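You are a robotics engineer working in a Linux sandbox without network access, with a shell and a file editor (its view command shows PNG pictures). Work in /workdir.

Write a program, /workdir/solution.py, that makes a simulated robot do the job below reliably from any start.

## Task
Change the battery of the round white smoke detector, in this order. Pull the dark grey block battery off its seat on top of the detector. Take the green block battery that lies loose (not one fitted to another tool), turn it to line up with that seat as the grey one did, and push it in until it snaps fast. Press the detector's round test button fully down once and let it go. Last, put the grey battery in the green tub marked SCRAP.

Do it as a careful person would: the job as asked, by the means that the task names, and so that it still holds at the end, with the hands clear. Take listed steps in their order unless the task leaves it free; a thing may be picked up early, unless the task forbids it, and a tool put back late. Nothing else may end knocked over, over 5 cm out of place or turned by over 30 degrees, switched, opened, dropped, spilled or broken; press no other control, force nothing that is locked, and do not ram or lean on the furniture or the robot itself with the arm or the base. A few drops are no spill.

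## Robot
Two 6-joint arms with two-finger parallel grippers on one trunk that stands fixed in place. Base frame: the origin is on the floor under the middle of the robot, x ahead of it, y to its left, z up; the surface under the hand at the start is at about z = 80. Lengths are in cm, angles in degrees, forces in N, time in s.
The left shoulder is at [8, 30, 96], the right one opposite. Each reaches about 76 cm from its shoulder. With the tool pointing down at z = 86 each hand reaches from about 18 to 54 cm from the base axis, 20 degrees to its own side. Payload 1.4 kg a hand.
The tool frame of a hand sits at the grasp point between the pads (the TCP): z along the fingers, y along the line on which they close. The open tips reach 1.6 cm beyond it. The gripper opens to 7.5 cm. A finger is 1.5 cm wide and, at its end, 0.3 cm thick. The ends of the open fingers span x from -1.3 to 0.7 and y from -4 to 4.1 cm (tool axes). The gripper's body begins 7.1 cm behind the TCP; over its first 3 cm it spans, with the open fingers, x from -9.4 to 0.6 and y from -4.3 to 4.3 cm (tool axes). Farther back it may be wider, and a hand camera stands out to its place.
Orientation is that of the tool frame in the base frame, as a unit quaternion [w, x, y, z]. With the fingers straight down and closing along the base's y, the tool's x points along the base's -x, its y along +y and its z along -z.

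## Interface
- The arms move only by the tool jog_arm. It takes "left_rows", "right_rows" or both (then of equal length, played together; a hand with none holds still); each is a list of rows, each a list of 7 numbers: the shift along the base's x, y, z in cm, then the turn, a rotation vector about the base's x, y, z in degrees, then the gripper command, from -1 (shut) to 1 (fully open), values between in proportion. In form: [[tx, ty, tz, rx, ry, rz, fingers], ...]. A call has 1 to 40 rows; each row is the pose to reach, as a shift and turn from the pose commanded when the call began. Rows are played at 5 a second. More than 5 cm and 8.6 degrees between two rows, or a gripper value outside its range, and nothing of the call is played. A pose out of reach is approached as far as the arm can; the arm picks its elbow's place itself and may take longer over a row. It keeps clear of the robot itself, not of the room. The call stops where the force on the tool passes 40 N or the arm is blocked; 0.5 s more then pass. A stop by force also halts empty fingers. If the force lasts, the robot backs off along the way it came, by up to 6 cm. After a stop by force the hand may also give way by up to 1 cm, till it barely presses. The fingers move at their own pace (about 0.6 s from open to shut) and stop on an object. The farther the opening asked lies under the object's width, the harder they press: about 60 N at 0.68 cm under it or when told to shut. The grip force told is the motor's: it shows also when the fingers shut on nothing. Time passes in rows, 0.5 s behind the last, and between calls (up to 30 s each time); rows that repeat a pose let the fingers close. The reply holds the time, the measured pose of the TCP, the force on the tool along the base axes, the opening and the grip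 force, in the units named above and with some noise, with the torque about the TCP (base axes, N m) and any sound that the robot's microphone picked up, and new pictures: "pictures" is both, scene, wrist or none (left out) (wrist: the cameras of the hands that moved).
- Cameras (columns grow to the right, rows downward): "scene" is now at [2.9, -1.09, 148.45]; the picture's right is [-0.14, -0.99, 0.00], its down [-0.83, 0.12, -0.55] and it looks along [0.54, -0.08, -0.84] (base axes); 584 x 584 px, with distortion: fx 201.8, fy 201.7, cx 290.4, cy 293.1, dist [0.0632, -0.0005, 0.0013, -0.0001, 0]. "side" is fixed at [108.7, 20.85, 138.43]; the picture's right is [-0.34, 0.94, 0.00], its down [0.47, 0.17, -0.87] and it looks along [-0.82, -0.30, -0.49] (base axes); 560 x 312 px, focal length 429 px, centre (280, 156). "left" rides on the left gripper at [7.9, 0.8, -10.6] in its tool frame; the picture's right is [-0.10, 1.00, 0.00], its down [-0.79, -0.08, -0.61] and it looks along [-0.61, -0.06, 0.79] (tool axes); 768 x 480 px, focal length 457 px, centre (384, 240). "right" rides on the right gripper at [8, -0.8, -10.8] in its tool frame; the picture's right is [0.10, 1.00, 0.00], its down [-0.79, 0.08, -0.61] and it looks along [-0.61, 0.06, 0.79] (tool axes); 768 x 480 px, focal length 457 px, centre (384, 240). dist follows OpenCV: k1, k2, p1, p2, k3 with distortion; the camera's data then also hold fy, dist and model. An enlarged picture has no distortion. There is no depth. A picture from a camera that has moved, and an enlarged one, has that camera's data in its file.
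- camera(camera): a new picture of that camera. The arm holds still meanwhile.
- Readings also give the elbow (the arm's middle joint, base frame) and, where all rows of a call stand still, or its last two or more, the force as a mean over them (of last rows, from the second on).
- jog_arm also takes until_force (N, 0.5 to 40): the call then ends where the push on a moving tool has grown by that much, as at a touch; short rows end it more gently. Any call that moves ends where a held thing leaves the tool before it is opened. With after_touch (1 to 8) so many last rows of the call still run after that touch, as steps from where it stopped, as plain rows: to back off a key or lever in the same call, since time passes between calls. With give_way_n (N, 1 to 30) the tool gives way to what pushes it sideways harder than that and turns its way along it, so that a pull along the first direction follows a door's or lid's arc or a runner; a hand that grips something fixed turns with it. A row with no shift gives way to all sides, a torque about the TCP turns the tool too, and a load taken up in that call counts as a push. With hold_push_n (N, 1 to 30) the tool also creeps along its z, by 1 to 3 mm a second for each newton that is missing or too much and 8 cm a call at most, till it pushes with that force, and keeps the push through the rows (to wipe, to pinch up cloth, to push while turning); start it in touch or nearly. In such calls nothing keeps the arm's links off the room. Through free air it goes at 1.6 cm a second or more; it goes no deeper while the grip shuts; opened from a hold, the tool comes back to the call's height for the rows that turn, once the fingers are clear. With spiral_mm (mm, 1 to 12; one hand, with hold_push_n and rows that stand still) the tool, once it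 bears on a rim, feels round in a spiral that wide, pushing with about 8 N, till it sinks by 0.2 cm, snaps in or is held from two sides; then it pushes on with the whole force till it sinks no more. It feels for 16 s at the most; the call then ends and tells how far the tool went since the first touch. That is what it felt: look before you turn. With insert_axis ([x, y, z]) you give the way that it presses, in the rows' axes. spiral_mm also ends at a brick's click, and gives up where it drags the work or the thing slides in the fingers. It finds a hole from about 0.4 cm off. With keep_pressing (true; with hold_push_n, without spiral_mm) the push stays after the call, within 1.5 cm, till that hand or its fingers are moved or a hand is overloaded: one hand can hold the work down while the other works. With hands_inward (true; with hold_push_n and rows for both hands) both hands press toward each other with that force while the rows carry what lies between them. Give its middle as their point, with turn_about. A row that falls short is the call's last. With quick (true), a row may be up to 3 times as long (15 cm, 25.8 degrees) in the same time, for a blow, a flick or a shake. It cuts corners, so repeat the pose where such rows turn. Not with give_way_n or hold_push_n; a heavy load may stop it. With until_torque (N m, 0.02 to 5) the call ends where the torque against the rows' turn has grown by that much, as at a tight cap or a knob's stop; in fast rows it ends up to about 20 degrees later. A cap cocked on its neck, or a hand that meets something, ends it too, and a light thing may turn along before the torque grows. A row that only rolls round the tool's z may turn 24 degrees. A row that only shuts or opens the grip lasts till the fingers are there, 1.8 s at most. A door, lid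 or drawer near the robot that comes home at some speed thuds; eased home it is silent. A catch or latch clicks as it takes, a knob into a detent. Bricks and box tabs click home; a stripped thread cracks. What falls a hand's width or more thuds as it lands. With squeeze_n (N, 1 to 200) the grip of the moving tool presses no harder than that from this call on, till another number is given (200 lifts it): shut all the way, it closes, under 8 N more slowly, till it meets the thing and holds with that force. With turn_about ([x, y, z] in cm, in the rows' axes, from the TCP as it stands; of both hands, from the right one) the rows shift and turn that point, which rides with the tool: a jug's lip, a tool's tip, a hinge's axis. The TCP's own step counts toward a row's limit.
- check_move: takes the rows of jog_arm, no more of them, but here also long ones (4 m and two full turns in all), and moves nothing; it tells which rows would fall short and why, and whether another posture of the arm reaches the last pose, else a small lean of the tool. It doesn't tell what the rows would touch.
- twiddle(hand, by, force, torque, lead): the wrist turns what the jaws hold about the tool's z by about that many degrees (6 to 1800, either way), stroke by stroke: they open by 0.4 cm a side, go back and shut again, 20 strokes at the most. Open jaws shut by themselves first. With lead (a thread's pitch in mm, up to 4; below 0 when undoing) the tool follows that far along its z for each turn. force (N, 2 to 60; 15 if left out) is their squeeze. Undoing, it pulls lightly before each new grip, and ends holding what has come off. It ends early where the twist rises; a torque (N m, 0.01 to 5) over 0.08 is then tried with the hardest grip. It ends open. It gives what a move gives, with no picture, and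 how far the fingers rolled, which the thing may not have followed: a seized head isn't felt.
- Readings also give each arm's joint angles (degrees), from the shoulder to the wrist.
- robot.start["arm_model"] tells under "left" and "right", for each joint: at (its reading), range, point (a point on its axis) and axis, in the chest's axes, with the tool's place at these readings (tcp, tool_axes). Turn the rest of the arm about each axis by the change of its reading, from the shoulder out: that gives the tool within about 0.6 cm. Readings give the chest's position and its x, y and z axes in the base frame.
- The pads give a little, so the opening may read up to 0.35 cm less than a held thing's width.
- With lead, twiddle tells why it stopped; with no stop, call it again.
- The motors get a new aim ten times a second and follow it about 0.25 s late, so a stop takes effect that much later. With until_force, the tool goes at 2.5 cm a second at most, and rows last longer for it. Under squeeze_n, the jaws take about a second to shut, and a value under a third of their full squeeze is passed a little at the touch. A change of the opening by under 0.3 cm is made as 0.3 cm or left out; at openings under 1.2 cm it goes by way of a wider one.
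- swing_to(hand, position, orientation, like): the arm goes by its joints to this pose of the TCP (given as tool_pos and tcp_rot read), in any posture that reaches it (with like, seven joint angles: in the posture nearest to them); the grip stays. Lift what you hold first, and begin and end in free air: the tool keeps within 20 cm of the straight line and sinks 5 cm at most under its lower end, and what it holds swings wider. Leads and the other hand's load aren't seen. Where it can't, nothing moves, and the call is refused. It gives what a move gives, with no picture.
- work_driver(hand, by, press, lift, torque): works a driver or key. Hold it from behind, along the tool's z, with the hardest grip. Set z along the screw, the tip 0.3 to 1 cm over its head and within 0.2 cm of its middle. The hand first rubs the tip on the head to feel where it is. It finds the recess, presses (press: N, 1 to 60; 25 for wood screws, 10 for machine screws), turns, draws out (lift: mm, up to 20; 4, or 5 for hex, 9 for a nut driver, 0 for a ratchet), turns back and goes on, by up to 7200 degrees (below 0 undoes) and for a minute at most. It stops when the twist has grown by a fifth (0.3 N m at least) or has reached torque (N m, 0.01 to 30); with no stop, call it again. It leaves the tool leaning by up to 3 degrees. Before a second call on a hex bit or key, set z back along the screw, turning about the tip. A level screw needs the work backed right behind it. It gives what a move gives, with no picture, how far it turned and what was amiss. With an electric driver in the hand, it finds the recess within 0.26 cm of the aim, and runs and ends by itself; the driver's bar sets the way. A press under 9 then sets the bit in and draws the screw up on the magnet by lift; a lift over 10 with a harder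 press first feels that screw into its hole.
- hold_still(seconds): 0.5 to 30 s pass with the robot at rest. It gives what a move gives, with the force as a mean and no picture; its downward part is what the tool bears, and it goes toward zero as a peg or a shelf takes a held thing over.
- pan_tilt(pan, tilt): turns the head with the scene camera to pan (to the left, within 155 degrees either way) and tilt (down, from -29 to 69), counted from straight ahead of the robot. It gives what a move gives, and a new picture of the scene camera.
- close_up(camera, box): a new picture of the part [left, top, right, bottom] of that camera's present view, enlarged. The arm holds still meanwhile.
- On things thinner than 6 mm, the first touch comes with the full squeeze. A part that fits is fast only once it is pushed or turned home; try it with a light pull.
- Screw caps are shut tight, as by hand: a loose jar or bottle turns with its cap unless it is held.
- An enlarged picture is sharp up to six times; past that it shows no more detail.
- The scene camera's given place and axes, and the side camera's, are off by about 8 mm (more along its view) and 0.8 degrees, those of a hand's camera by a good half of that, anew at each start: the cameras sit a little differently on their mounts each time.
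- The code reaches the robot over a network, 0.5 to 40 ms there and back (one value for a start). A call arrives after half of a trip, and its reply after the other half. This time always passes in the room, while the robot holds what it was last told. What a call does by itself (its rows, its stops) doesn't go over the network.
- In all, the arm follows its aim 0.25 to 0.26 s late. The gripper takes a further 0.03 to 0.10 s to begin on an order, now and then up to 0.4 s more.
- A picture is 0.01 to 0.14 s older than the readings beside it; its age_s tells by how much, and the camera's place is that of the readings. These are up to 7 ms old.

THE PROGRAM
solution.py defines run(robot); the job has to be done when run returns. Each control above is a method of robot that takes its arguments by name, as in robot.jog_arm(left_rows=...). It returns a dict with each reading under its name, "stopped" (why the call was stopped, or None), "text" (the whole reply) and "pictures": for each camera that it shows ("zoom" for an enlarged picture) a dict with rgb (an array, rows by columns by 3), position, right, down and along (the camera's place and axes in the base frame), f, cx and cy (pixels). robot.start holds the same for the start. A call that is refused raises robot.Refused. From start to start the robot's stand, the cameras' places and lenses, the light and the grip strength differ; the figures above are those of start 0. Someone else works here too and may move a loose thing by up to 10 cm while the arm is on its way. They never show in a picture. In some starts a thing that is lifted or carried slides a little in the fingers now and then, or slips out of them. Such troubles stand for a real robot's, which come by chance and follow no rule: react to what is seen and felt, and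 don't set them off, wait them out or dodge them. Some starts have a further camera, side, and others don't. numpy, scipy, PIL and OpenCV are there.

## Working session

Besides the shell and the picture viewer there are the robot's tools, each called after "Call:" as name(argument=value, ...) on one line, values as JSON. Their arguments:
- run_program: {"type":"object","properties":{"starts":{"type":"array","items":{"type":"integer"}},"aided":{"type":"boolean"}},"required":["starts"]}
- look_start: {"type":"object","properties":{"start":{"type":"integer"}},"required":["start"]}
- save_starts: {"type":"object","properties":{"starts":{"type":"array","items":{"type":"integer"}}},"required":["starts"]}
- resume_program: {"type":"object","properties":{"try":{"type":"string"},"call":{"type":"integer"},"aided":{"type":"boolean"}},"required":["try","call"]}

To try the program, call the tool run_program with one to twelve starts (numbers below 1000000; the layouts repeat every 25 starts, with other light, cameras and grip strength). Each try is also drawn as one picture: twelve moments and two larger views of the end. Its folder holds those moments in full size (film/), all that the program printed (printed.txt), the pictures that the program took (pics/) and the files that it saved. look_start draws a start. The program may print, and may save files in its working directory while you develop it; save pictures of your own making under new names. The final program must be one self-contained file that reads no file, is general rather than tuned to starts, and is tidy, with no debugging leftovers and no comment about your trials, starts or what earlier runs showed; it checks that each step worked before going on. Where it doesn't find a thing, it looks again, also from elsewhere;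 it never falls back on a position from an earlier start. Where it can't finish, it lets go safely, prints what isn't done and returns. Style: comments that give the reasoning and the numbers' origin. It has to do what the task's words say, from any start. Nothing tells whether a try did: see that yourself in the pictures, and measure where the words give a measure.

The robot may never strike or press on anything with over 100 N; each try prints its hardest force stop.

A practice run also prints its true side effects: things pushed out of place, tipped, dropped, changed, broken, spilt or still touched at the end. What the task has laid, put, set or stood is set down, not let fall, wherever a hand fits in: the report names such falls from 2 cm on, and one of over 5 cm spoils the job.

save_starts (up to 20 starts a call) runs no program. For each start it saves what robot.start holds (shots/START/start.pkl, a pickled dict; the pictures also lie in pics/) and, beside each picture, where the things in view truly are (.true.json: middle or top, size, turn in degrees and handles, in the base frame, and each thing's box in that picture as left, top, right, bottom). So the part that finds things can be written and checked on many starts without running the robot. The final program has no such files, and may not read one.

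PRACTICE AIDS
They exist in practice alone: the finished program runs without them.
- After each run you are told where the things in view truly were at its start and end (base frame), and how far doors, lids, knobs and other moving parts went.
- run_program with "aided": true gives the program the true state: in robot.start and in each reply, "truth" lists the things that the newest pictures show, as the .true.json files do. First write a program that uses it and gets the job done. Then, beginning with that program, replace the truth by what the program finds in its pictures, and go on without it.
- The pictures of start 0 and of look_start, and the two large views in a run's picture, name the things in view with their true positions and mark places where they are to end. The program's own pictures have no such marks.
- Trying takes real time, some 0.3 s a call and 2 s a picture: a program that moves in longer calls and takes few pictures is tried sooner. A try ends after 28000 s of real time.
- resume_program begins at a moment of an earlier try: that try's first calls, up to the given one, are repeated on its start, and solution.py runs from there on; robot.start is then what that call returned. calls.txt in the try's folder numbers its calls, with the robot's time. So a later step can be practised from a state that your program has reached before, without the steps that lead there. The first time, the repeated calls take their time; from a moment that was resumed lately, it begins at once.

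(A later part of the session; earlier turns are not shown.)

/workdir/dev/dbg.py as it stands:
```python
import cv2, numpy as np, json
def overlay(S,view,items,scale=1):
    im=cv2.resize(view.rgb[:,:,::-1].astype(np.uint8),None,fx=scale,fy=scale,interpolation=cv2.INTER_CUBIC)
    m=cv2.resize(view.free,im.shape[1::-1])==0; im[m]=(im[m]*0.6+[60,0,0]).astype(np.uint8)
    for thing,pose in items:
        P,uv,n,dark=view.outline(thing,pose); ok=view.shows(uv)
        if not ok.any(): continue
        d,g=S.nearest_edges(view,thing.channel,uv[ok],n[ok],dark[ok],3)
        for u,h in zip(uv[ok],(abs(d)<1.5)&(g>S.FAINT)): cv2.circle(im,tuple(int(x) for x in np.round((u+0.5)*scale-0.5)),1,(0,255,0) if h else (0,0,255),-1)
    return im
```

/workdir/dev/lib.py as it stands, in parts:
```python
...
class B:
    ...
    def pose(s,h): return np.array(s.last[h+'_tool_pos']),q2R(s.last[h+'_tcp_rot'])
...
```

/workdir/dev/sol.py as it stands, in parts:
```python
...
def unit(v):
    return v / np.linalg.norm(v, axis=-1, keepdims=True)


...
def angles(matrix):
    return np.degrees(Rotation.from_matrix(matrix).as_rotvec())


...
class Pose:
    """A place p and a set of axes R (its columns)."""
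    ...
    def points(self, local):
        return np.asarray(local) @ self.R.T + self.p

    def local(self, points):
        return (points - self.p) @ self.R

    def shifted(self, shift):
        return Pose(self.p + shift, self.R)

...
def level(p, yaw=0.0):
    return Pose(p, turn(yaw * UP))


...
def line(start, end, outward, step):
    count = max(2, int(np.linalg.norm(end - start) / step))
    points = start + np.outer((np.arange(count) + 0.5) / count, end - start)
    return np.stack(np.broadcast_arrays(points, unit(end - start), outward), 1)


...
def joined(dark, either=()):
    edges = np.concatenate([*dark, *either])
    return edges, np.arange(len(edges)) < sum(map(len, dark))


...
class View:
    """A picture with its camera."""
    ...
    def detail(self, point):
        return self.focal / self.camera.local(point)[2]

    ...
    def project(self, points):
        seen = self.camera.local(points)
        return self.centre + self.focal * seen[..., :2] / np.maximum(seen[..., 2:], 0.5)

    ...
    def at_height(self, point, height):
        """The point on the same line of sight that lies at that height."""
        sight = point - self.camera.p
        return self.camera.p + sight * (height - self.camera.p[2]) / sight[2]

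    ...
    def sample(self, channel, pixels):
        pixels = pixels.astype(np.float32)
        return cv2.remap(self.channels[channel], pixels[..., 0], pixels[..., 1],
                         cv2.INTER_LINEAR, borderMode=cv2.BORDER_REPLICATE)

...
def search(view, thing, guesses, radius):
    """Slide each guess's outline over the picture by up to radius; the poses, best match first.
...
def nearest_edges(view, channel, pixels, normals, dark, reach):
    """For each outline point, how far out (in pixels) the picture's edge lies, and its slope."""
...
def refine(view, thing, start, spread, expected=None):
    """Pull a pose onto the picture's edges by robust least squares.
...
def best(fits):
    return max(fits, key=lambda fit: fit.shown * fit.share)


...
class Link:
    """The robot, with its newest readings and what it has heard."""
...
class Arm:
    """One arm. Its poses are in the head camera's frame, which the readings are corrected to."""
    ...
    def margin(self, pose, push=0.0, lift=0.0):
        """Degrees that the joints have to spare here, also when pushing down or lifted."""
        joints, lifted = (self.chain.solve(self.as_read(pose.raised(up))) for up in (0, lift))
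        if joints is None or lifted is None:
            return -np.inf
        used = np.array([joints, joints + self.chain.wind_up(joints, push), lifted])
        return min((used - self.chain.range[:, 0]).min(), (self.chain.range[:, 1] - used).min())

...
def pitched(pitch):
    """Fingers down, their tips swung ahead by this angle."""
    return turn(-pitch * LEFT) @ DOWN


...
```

View /workdir/view/a.jpg

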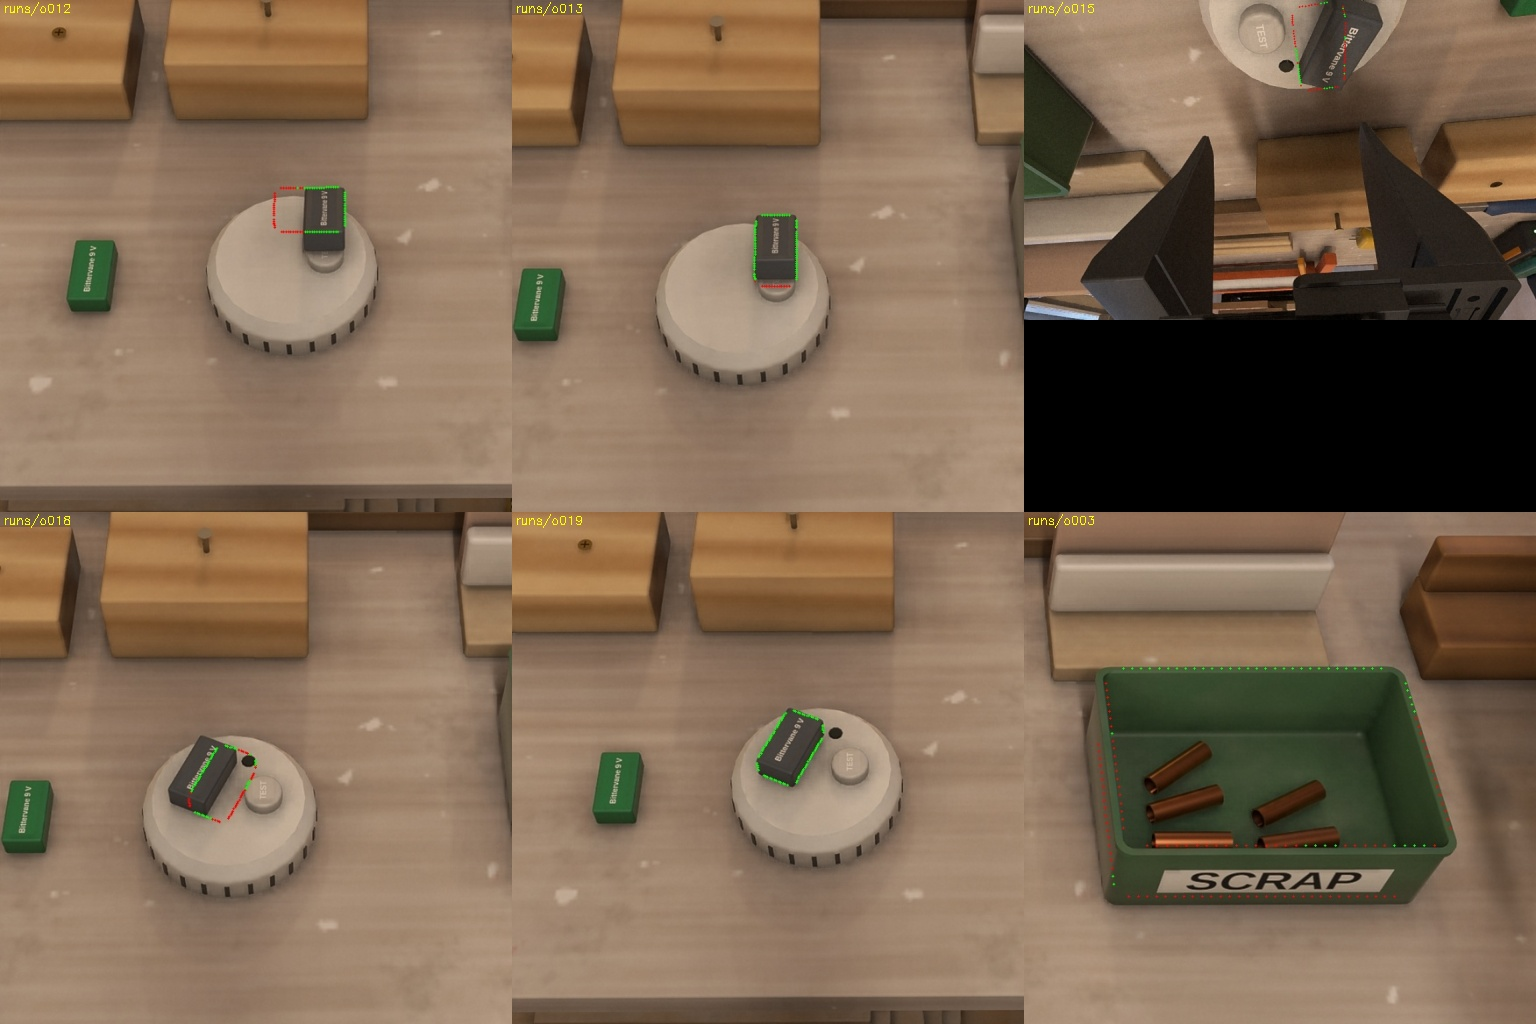

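```bash
cd /workdir; cat runs/022_start10/pics/010_zoom.json | tr -d ' \n' | head -c 900; echo; cat dev/lib.py | sed -n '/def load/,/^$/p'; cat > dev/t3.py <<'E'
import sys,glob,json,re; sys.path.insert(0,'/workdir/dev')
import numpy as np, cv2, sol as S
np.set_printoptions(precision=2,suppress=True,linewidth=200)
def load(f):
    j=json.load(open(f[:-4]+'.json')); j['rgb']=cv2.imread(f)[:,:,::-1]; return j
LAY=[(50,10),(50,0),(45,5),(50,5)]
def lay(s): s%=25; return np.array((*LAY[1 if s==24 else s%4],80.))
if __name__=='__main__':
  for d in sorted(glob.glob('/workdir/runs/02[012]_*')):
    s=int(d.split('start')[1]); det=lay(s); z=sorted(glob.glob(d+'/pics/*zoom.png'))
    out=[]
    for f,thing,p in ((z[1],S.DETECTOR,det),(z[2],S.SCRAP,det+(2,-28,3.5))):
        v=S.View.of(load(f)); u=S.unit(p-v.camera.p)
        if s==4 and thing is S.SCRAP: continue
        fits=[S.refine(v,thing,g,(5,5,5,1,1,2)) for g in S.search(v,thing,[S.Pose(p+k*u) for k in np.arange(-6,6.1,1)],4)[:5]]
        b=S.best(fits); out.append(f"{b.share:.2f} range err {(b.pose.p-p)@u:5.2f} of {np.linalg.norm(p-v.camera.p):.0f} d {b.pose.p-p} {S.angles(b.pose.R).round(1)}")
    print(s,*out,sep='  | ')
E
python3 dev/t3.py
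```

```text
{"position":[3.22,0.0,148.71],"right":[-0.0004,-1.0,0.0],"down":[-0.8182,0.0004,-0.5749],"along":[0.5749,-0.0002,-0.8182],"f":1423.1,"cx":402.0,"cy":195.7,"age_s":0.093}
def load(run,name):
    import json,cv2
    c=json.load(open(f'{run}/pics/{name}.json')); c={k:(np.array(v) if isinstance(v,list) else v) for k,v in c.items()}
    c['rgb']=cv2.imread(f'{run}/pics/{name}.png')[:,:,::-1].copy(); return c
def proj(c,P):
    d=np.atleast_2d(P)-c['position']; z=d@c['along']
    return np.c_[c['cx']+c['f']*(d@c['right'])/z,c['cy']+c['f']*(d@c['down'])/z]
def back(c,uv,z):
    uv=np.atleast_2d(uv)
    d=c['along']+np.outer((uv[:,0]-c['cx'])/c['f'],c['right'])+np.outer((uv[:,1]-c['cy'])/c['f'],c['down'])
    return c['position']+d*((z-c['position'][2])/d[:,2])[:,None]
def tilt(th,phi,yaw):
    ax=np.array([np.sin(np.radians(phi)),-np.cos(np.radians(phi)),0])
    return Rot.from_rotvec(ax*np.radians(th)).as_matrix()@ori(yaw,0)
1  | 0.87 range err  0.91 of 83 d [ 0.08 -1.18 -1.04] [-0.5  0.2 -0.4]  | 0.78 range err -0.80 of 86 d [-1.04 -0.55  0.51] [-0.3  1.5 -0.5]
0  | 0.89 range err -1.00 of 84 d [-1.66 -0.29  0.04] [-0.4  0.8 -0.1]  | 0.85 range err -2.66 of 83 d [-2.56  0.04  1.48] [-0.5  0.2 -0. ]
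2  | 0.89 range err -0.76 of 81 d [-1.54  0.47 -0.01] [ 0.5  0.1 -0.8]  | 0.67 range err -2.88 of 82 d [-2.88  0.94  1.34] [ 0.6  1.4 -0.7]
3  | 0.87 range err  0.40 of 83 d [ 0.44  0.39 -0.15] [ 0.4 -0.1 -0.5]  | 0.67 range err -1.34 of 85 d [-0.73  0.77  0.93] [ 0.3  0.5 -0.6]
5  | 0.89 range err  0.78 of 83 d [-0.54  0.69 -1.31] [ 0.7  0.4 -0.6]  | 0.75 range err -1.27 of 86 d [-1.83  1.23 -0.22] [ 0.8  1.9 -0.7]
0  | 0.91 range err -1.00 of 84 d [-1.66 -0.29  0.04] [-0.3  0.8 -0.1]  | 0.85 range err -2.66 of 83 d [-2.55  0.04  1.48] [-0.5  0.2 -0.1]
10  | 0.87 range err -0.98 of 81 d [-0.21  0.51  1.06] [ 0.3 -0.6  0.3]  | 0.77 range err -2.55 of 82 d [-0.97  0.93  2.22] [ 0.2 -0.9  0.4]
11  | 0.90 range err -0.14 of 83 d [-0.9  -0.55 -0.48] [-0.2  0.7 -0.3]  | 0.83 range err -1.70 of 85 d [-1.88 -0.13  0.84] [-0.3  0.2 -0.2]
12  | 0.90 range err -0.59 of 84 d [-1.55 -0.33 -0.38] [-0.1  0.9  0.2]  | 0.87 range err -2.08 of 83 d [-2.32 -0.01  0.92] [-0.2  0.4  0.2]
3  | 0.87 range err  0.40 of 83 d [ 0.44  0.39 -0.15] [ 0.4 -0.1 -0.5]  | 0.67 range err -1.35 of 85 d [-0.74  0.77  0.93] [ 0.3  0.5 -0.6]
4  | 0.90 range err  2.61 of 83 d [ 0.67  0.32 -2.68] [-0.1  0.7 -0. ]
7  | 0.90 range err  1.55 of 83 d [ 0.72  0.76 -1.33] [-0.  -0.3  0.7]  | 0.73 range err -0.39 of 85 d [0.07 1.25 0.12] [-0.1  0.9  0.6]
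8  | 0.88 range err  0.69 of 84 d [ 0.71 -1.3  -0.54] [-0.1 -0.3 -0.9]  | 0.70 range err -0.81 of 83 d [-0.67 -0.96  0.8 ] [-0.1  0.7 -1. ]
9  | 0.91 range err  0.90 of 83 d [-0.09 -2.12 -1.15] [-1.2  0.2 -0.6]  | 0.91 range err -0.82 of 86 d [-1.3  -1.48  0.75] [-1.3 -0.3 -0.5]
```

```bash
cd /workdir; cat > dev/t4.py <<'E'
from t3 import *
from scipy.optimize import least_squares
data=[]
for d in sorted(glob.glob('/workdir/runs/02[12]_*')):
    s=int(d.split('start')[1]); det=lay(s); z=sorted(glob.glob(d+'/pics/*zoom.png'))
    if s==4 or d.endswith('021_start0') or d.endswith('021_start3'): continue
    v=S.View.of(load(z[1])); u=S.unit(det-v.camera.p)
    b=S.best([S.refine(v,S.DETECTOR,g,(5,5,5,1,1,2)) for g in S.search(v,S.DETECTOR,[S.Pose(det+k*u) for k in np.arange(-6,6.1,1)],4)[:5]])
    err=(b.pose.p-det)@u
    w=S.View.of(load(z[2])); w.camera=w.camera.shifted(-err*u)
    data.append((s,w,det+(2,-28,0)+(b.pose.p-det-err*u)))
def mk(q):
    def outline(eye):
        dark=[]
        for o in (S.AHEAD,S.LEFT,-S.AHEAD,-S.LEFT):
            rim=np.array([q[0],q[1],0])*o+q[2]*S.UP; foot=np.array([q[3],q[4],0])*o; span=np.array([5.5,8.5,0])*np.cross(S.UP,o)
            if (eye-rim)@o>0:
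                if (eye-foot)@o>0.2*np.linalg.norm(eye): dark.append(S.line(foot-span,foot+span,o,0.6))
            else: dark.append(S.line(rim-span,rim+span,o,0.6))
        if 1:
            o=S.LEFT; rim=np.array([0,q[1],q[2]-q[5]]); 
        return S.joined(dark)
    return S.Thing('t',outline,'green',6)
q=np.array([7.15,10.15,7,6.7,9.7,0]); 
for it in range(4):
    T=mk(q); rows=[]
    for s,w,p in data:
        g=S.search(w,T,[S.Pose(p)],2)[0]
        f=S.refine(w,T,S.Pose(w.at_height(g.p,p[2])),(1,1,.03,.2,.2,1)); P,px,n,dk=w.outline(T,f.pose); off,sl=S.nearest_edges(w,'green',px,n,dk,6)
        loc=f.pose.local(P); keys=[]
        for l in loc: keys.append(('rim' if l[2]>3 else 'foot')+('+x' if l[0]>6.3 else '-x' if l[0]<-6.3 else '+y' if l[1]>0 else '-y'))
        keys=np.array(keys); 
        if it==0: print(s,f'{f.share:.2f}',f.pose.p-p,{k:round(float(np.median(off[keys==k])/w.detail(p)),2) for k in sorted(set(keys))})
    break
import dbg
cv2.imwrite('/workdir/view/a.jpg',np.hstack([dbg.overlay(S,w,[],1.6)[130:700] for s,w,p in data[:2]]))
E
cd dev; python3 t4.py; cat ../shots/0/pics/000_scene.true.json 2>/dev/null | tr -d ' \n' | grep -o '{[^{]*tub[^}]*}' | head -2
```

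```text
2 1.00 [-0.54 -0.05  0.01] {np.str_('foot-x'): 0.02, np.str_('rim+x'): 0.05, np.str_('rim-y'): 0.0}
5 1.00 [-0.56  0.09 -0.  ] {np.str_('foot-x'): -0.01, np.str_('rim+x'): -0.01, np.str_('rim-y'): -0.0}
0 1.00 [ 0.11 -0.22  0.01] {np.str_('foot-x'): 0.02, np.str_('rim+x'): 0.08, np.str_('rim-y'): 0.0}
10 0.97 [ 0.06 -0.06  0.01] {np.str_('foot-x'): 0.06, np.str_('rim+x'): 0.03, np.str_('rim-y'): 0.0}
11 1.00 [-0.03 -0.17  0.01] {np.str_('foot-x'): 0.04, np.str_('rim+x'): 0.03, np.str_('rim-y'): -0.0}
12 1.00 [ 0.15 -0.14  0.01] {np.str_('foot-x'): 0.03, np.str_('rim+x'): 0.04, np.str_('rim-y'): 0.0}
3 1.00 [-0.4  -0.03  0.01] {np.str_('foot-x'): 0.01, np.str_('rim+x'): 0.02, np.str_('rim-y'): -0.0}
7 0.96 [ 0.39 -0.12  0.01] {np.str_('foot-x'): 0.04, np.str_('rim+x'): 0.06, np.str_('rim-y'): 0.0}
8 0.96 [-0.45 -0.14  0.01] {np.str_('foot-x'): 0.02, np.str_('rim+x'): 0.07, np.str_('rim-y'): 0.0}
9 0.51 [ 0.05 -0.51 -0.  ] {np.str_('foot+y'): -0.04, np.str_('foot-x'): -0.0, np.str_('rim+x'): 0.22, np.str_('rim-y'): 0.0}
{"name":"greenoffcuttub","centre":[52.0,-18.0,83.5],"size":[20.0,14.0,7.0],"yaw":-90.0,"tilt":0,"foot_top_z":[80.0,87.0],"box":[287,256,344,300]}
```

View /workdir/view/a.jpg

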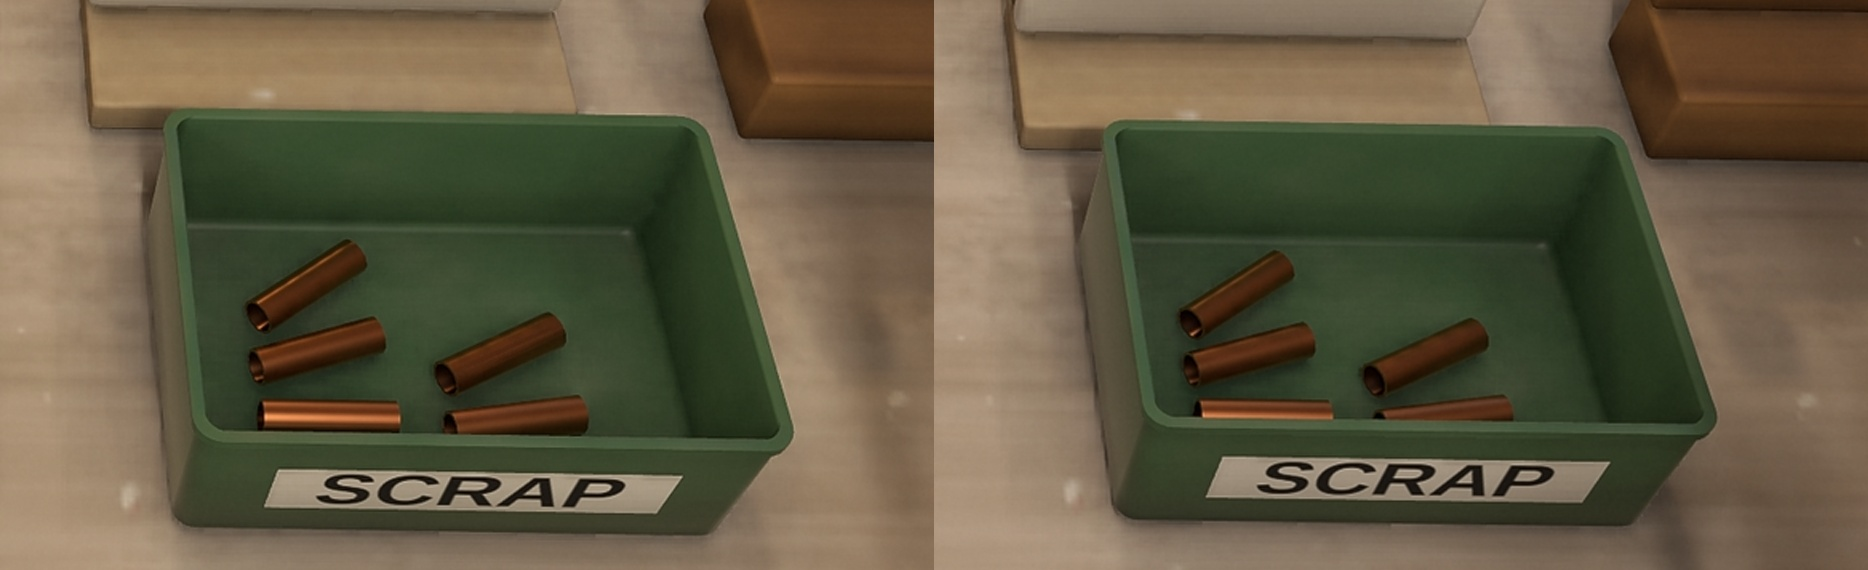

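```bash
cd /workdir; for s in 0 3 11 12; do echo == $s; grep -e 'locate smoke' -e 'push' -e heard runs/022_start$s/log.txt | sed -E 's/.*(locate smoke).*\| true/\1/; s/ o0[0-9]*$//; s/^\[[0-9]* t[0-9]*\] *//' | cut -c1-105 | uniq | tail -n +4| grep -v 'np.int'; done; cat > dev/t5.py <<'E'
from t3 import *
def strip(view,b,hx,hy):
    x,y=np.meshgrid(np.arange(-hx,hx+.01,.05),np.arange(-hy,hy+.01,.05))
    return view.sample('light',view.project(b.points(np.dstack([x,y,np.full_like(x,.85)]))))
for d in sorted(glob.glob('/workdir/runs/02[12]_*')):
    s=int(d.split('start')[1]); det=lay(s); z=sorted(glob.glob(d+'/pics/*zoom.png'))
    L=[l for l in open(d+'/log.txt') if 'above' in l]
    try: i=[k for k,l in enumerate(L) if 'above grey' in l][0]
    except: continue
    ps=[]
    for f,T,p in ((z[i+1],S.OLD,det+(0,2,3.95)),(z[i+2],S.NEW._replace(outline=S.grey_outline),det+(0,13,.85))):
        v=S.View.of(load(f)); g=S.search(v,T,[S.Pose(p)],3)[0]; fit=S.refine(v,T,S.Pose(g.p),(1.5,1.5,1.5,1,1,5)); ps.append((v,fit.pose,fit.share))
    t=strip(*ps[0][:2],1.75,.4); v,b,sh=ps[1]
    print(s,round(ps[0][2],2),round(sh,2),[round(float(cv2.matchTemplate(strip(v,b@S.level((0,0,0),y),2,.6),t,cv2.TM_CCOEFF_NORMED).max()),2) for y in (0,180)], 'blank',round(float(cv2.matchTemplate(strip(v,b.shifted((-5,0,0)),2,.6),t,cv2.TM_CCOEFF_NORMED).max()),2))
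E
cd dev; python3 t5.py
```

```text
== 0
heard: pop
push r [0] [44.71  8.15 84.79] err [-0.03  0.11  0.36  0.24 -0.06  0.13] F [-4.5, -2.2, 0.6] w 0.0
locate smoke [50.0, 10.0, 81.5] y0.0 t0
locate smoke [49.8, 10.2, 81.5] y1.0 t0
heard: snap
push l [20.0] [47.43 11.71 84.82] err [-0.51 -0.06 -0.71  0.15  1.28 -0.07] F [0.2, 0.4, 17.4] w 2.49
push l [1] [47.85 11.68 85.4 ] err [-0.09 -0.09 -0.13 -0.02  0.22  0.11] F [0.0, -0.4, 1.0] w 2.49
locate smoke [49.9, 10.2, 81.5] y1.0 t0
heard: click
push l [10.0] [47.73  7.38 85.02] err [-0.39  0.02 -0.62  0.3   1.06 -0.27] F [-1.7, 0.7, 8.1] w 0.0
== 3
heard: pop
push r [0] [46.79  4.26 84.59] err [-0.05 -0.03  0.05  0.38 -0.3   0.05] F [-0.8, -0.7, 0.2] w 0.0
locate smoke [50.0, 4.8, 81.5] y1.0 t0
push l [21.0] [49.22  7.43 85.83] err [-0.82  0.22 -1.08  0.7   2.36 -0.45] F [-0.5, -0.7, 16.7] w 2.47
push l [1] [49.49  7.37 86.36] err [-0.55  0.16 -0.55  0.45  1.19 -0.14] F [-2.8, 3.0, -0.6] w 2.47
locate smoke [50.0, 4.8, 81.5] y1.0 t0
locate smoke [49.8, 5.0, 81.5] y2.0 t0
locate smoke [49.7, 5.1, 81.5] y3.0 t0
heard: snap
push l [23.0] [49.21  7.52 85.9 ] err [-0.47  0.05 -0.92  0.29  1.54 -0.18] F [-0.2, 0.1, 18.8] w 2.47
push l [1] [49.53  7.57 86.47] err [-0.15  0.1  -0.35  0.17  0.49  0.15] F [-4.8, 2.7, -0.8] w 2.47
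locate smoke [49.5, 5.1, 81.5] y4.0 t0
heard: click
push l [10.0] [49.41  3.05 85.07] err [-0.39  0.13 -0.57  0.33  0.96 -0.17] F [-0.6, 1.4, 7.2] w 0.0
== 11
heard: pop
push r [0] [45.05  2.39 84.53] err [-0.06 -0.13  0.06  0.14 -0.23 -0.08] F [-1.9, -1.4, -0.6] w 0.0
locate smoke [50.0, 5.0, 81.5] y0.0 t0
locate smoke [49.8, 5.0, 81.5] y1.0 t0
locate smoke [49.7, 5.0, 81.5] y2.0 t0
locate smoke [49.6, 5.1, 81.5] y1.0 t0
heard: snap
push l [21.0] [47.5   5.97 84.51] err [-0.36  0.04 -0.7   0.24  1.17 -0.07] F [1.4, -0.5, 18.1] w 2.52
push l [1] [47.7   6.04 85.1 ] err [-0.16  0.11 -0.11  0.33  0.23  0.07] F [-6.4, 4.0, -1.8] w 2.52
locate smoke [49.5, 5.2, 81.5] y1.0 t0
heard: click
push l [10.0] [47.54  1.58 84.99] err [-0.24 -0.03 -0.63  0.26  0.95 -0.19] F [-3.3, 3.0, 6.7] w 0.0
== 12
heard: pop
push r [0] [44.57  8.28 84.52] err [-0.1   0.06  0.07  0.26  0.14  0.21] F [-4.2, -1.3, -0.7] w 0.0
locate smoke [50.0, 10.1, 81.5] y1.0 t0
locate smoke [49.9, 10.0, 81.5] y2.0 t0
heard: snap
push l [20.0] [47.49 11.38 84.83] err [-0.27  0.24 -0.54  0.44  0.81  0.09] F [-1.6, 1.1, 18.3] w 2.52
push l [1] [47.75 11.23 85.06] err [-0.01  0.09 -0.31 -0.02 -0.    0.11] F [-2.5, -0.6, -0.7] w 2.52
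locate smoke [50.1, 10.0, 81.5] y2.0 t0
heard: click
push l [10.0] [47.88  7.26 85.11] err [-0.08  0.12 -0.32 -0.    0.23  0.  ] F [-0.9, 1.4, 7.2] w 0.0
0 1.0 1.0 [0.98, 0.77] blank 0.1
2 0.99 0.98 [0.97, 0.73] blank 0.08
3 0.98 0.98 [0.97, 0.76] blank 0.06
5 1.0 0.7 [0.98, 0.75] blank 0.05
0 1.0 1.0 [0.98, 0.76] blank 0.08
10 1.0 0.98 [0.98, 0.76] blank 0.07
11 1.0 0.97 [0.96, 0.7] blank 0.06
12 1.0 1.0 [0.98, 0.73] blank 0.07
3 0.98 0.98 [0.97, 0.76] blank 0.06
7 0.99 0.95 [0.96, 0.81] blank 0.04
8 1.0 1.0 [0.98, 0.75] blank 0.08
9 1.0 0.74 [0.96, 0.7] blank 0.09
```

```bash
cd /workdir
cp dev/sol.py dev/sol_v1.py; cd dev; python3 - <<'E'
import pickle, numpy as np, sol as S, time
st=pickle.load(open('../shots/0/start.pkl','rb'))
class R: start=st
L=S.Link(R); A={n:S.Arm(L,n) for n in ('left','right')}
t=time.time();n=0
for name,pts in (('left',((42,16),(48,16),(58,14),(42,-5))),('right',((42,-8),(48,-2),(42,8)))):
  for p in pts:
    print(name,p,'yaws',list(range(-120,121,30)))
    for pitch in (-30,-15,0,20,40):
        row=[A[name].margin(S.level((*p,82),y)@S.Pose(R=S.pitched(pitch)),lift=4) for y in range(-120,121,30)]; n+=9
        print('   %3d'%pitch,' '.join('%4d'%max(m,-99) for m in row))
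print((time.time()-t)/n)
for z in (100,104): print([round(A['left'].margin(S.level((x,20,z))@S.Pose(R=S.pitched(p)))) if np.isfinite(A['left'].margin(S.level((x,20,z))@S.Pose(R=S.pitched(p)))) else -99 for x in (36,40,44) for p in (-5,5)])
E
```

```text
left (42, 16) yaws [-120, -90, -60, -30, 0, 30, 60, 90, 120]
   -30   34    9  -14  -99  -99   -4   19   24  -12
   -15   32   21    9    2    4   13   26   19  -14
     0   25   30   27   26   27   28   31   13  -18
    20   16   39   50   56   54   46   34    3  -26
    40    3   41   48   41   43   53   25   -9  -35
left (48, 16) yaws [-120, -90, -60, -30, 0, 30, 60, 90, 120]
   -30   31   -3  -99  -99  -99  -99    5   25  -11
   -15   27   11  -99  -99  -99   -6   15   20  -12
     0   22   21   17   14   15   18   22   15  -16
    20   13   31   43   49   49   41   28    6  -23
    40    1   38   59   55   57   55   30   -6  -99
left (58, 14) yaws [-120, -90, -60, -30, 0, 30, 60, 90, 120]
   -30  -99  -99  -99  -99  -99  -99  -99   14  -12
   -15  -99  -99  -99  -99  -99  -99  -99  -99  -13
     0  -99  -99  -99  -99  -99  -99  -99  -99  -15
    20  -99  -99   13   27   26  -99  -99  -99  -99
    40  -99   10   54   71   70   50  -99  -99  -99
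left (42, -5) yaws [-120, -90, -60, -30, 0, 30, 60, 90, 120]
   -30  -99  -99  -99  -99  -99  -99   23   -8  -43
   -15  -99  -99  -99  -99  -99  -99   19   -9  -43
     0    1  -99  -99  -99  -99    0   12  -12  -44
    20   16   31   39   39   32   17   -5  -99  -99
    40   22   57   73   73   58   25  -99  -99  -99
right (42, -8) yaws [-120, -90, -60, -30, 0, 30, 60, 90, 120]
   -30  -26   10   23   -7  -99  -99  -99  -12   20
   -15  -27    6   26   10   -5  -99   -7    9   25
     0  -30    1   27   24   21   20   21   23   27
    20  -35   -6   24   38   49   52   49   40   26
    40  -99  -18   13   50   55   49   54   51   17
right (48, -2) yaws [-120, -90, -60, -30, 0, 30, 60, 90, 120]
   -30  -31    4    5  -99  -99  -99  -99  -99  -99
   -15  -31    2    8  -99  -99  -99  -99  -99  -99
     0  -33   -1    8  -99  -99  -99  -99  -99    5
    20  -99  -99    2   22   35   40   37   26    8
    40  -99  -99  -99   39   64   73   68   47    4
right (42, 8) yaws [-120, -90, -60, -30, 0, 30, 60, 90, 120]
   -30  -46  -11   21  -99  -99  -99  -99  -99  -99
   -15  -46  -12   14  -99  -99  -99  -99  -99  -99
     0  -47  -15    3  -99  -99  -99  -99  -99  -99
    20  -99  -99  -99    2   25   34   34   26    7
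    40  -99  -99  -99   14   54   73   74   57   20
0.004818171546572731
[-1, 10, -7, 7, -23, 1]
[-12, 0, -21, -4, -99, -14]
```

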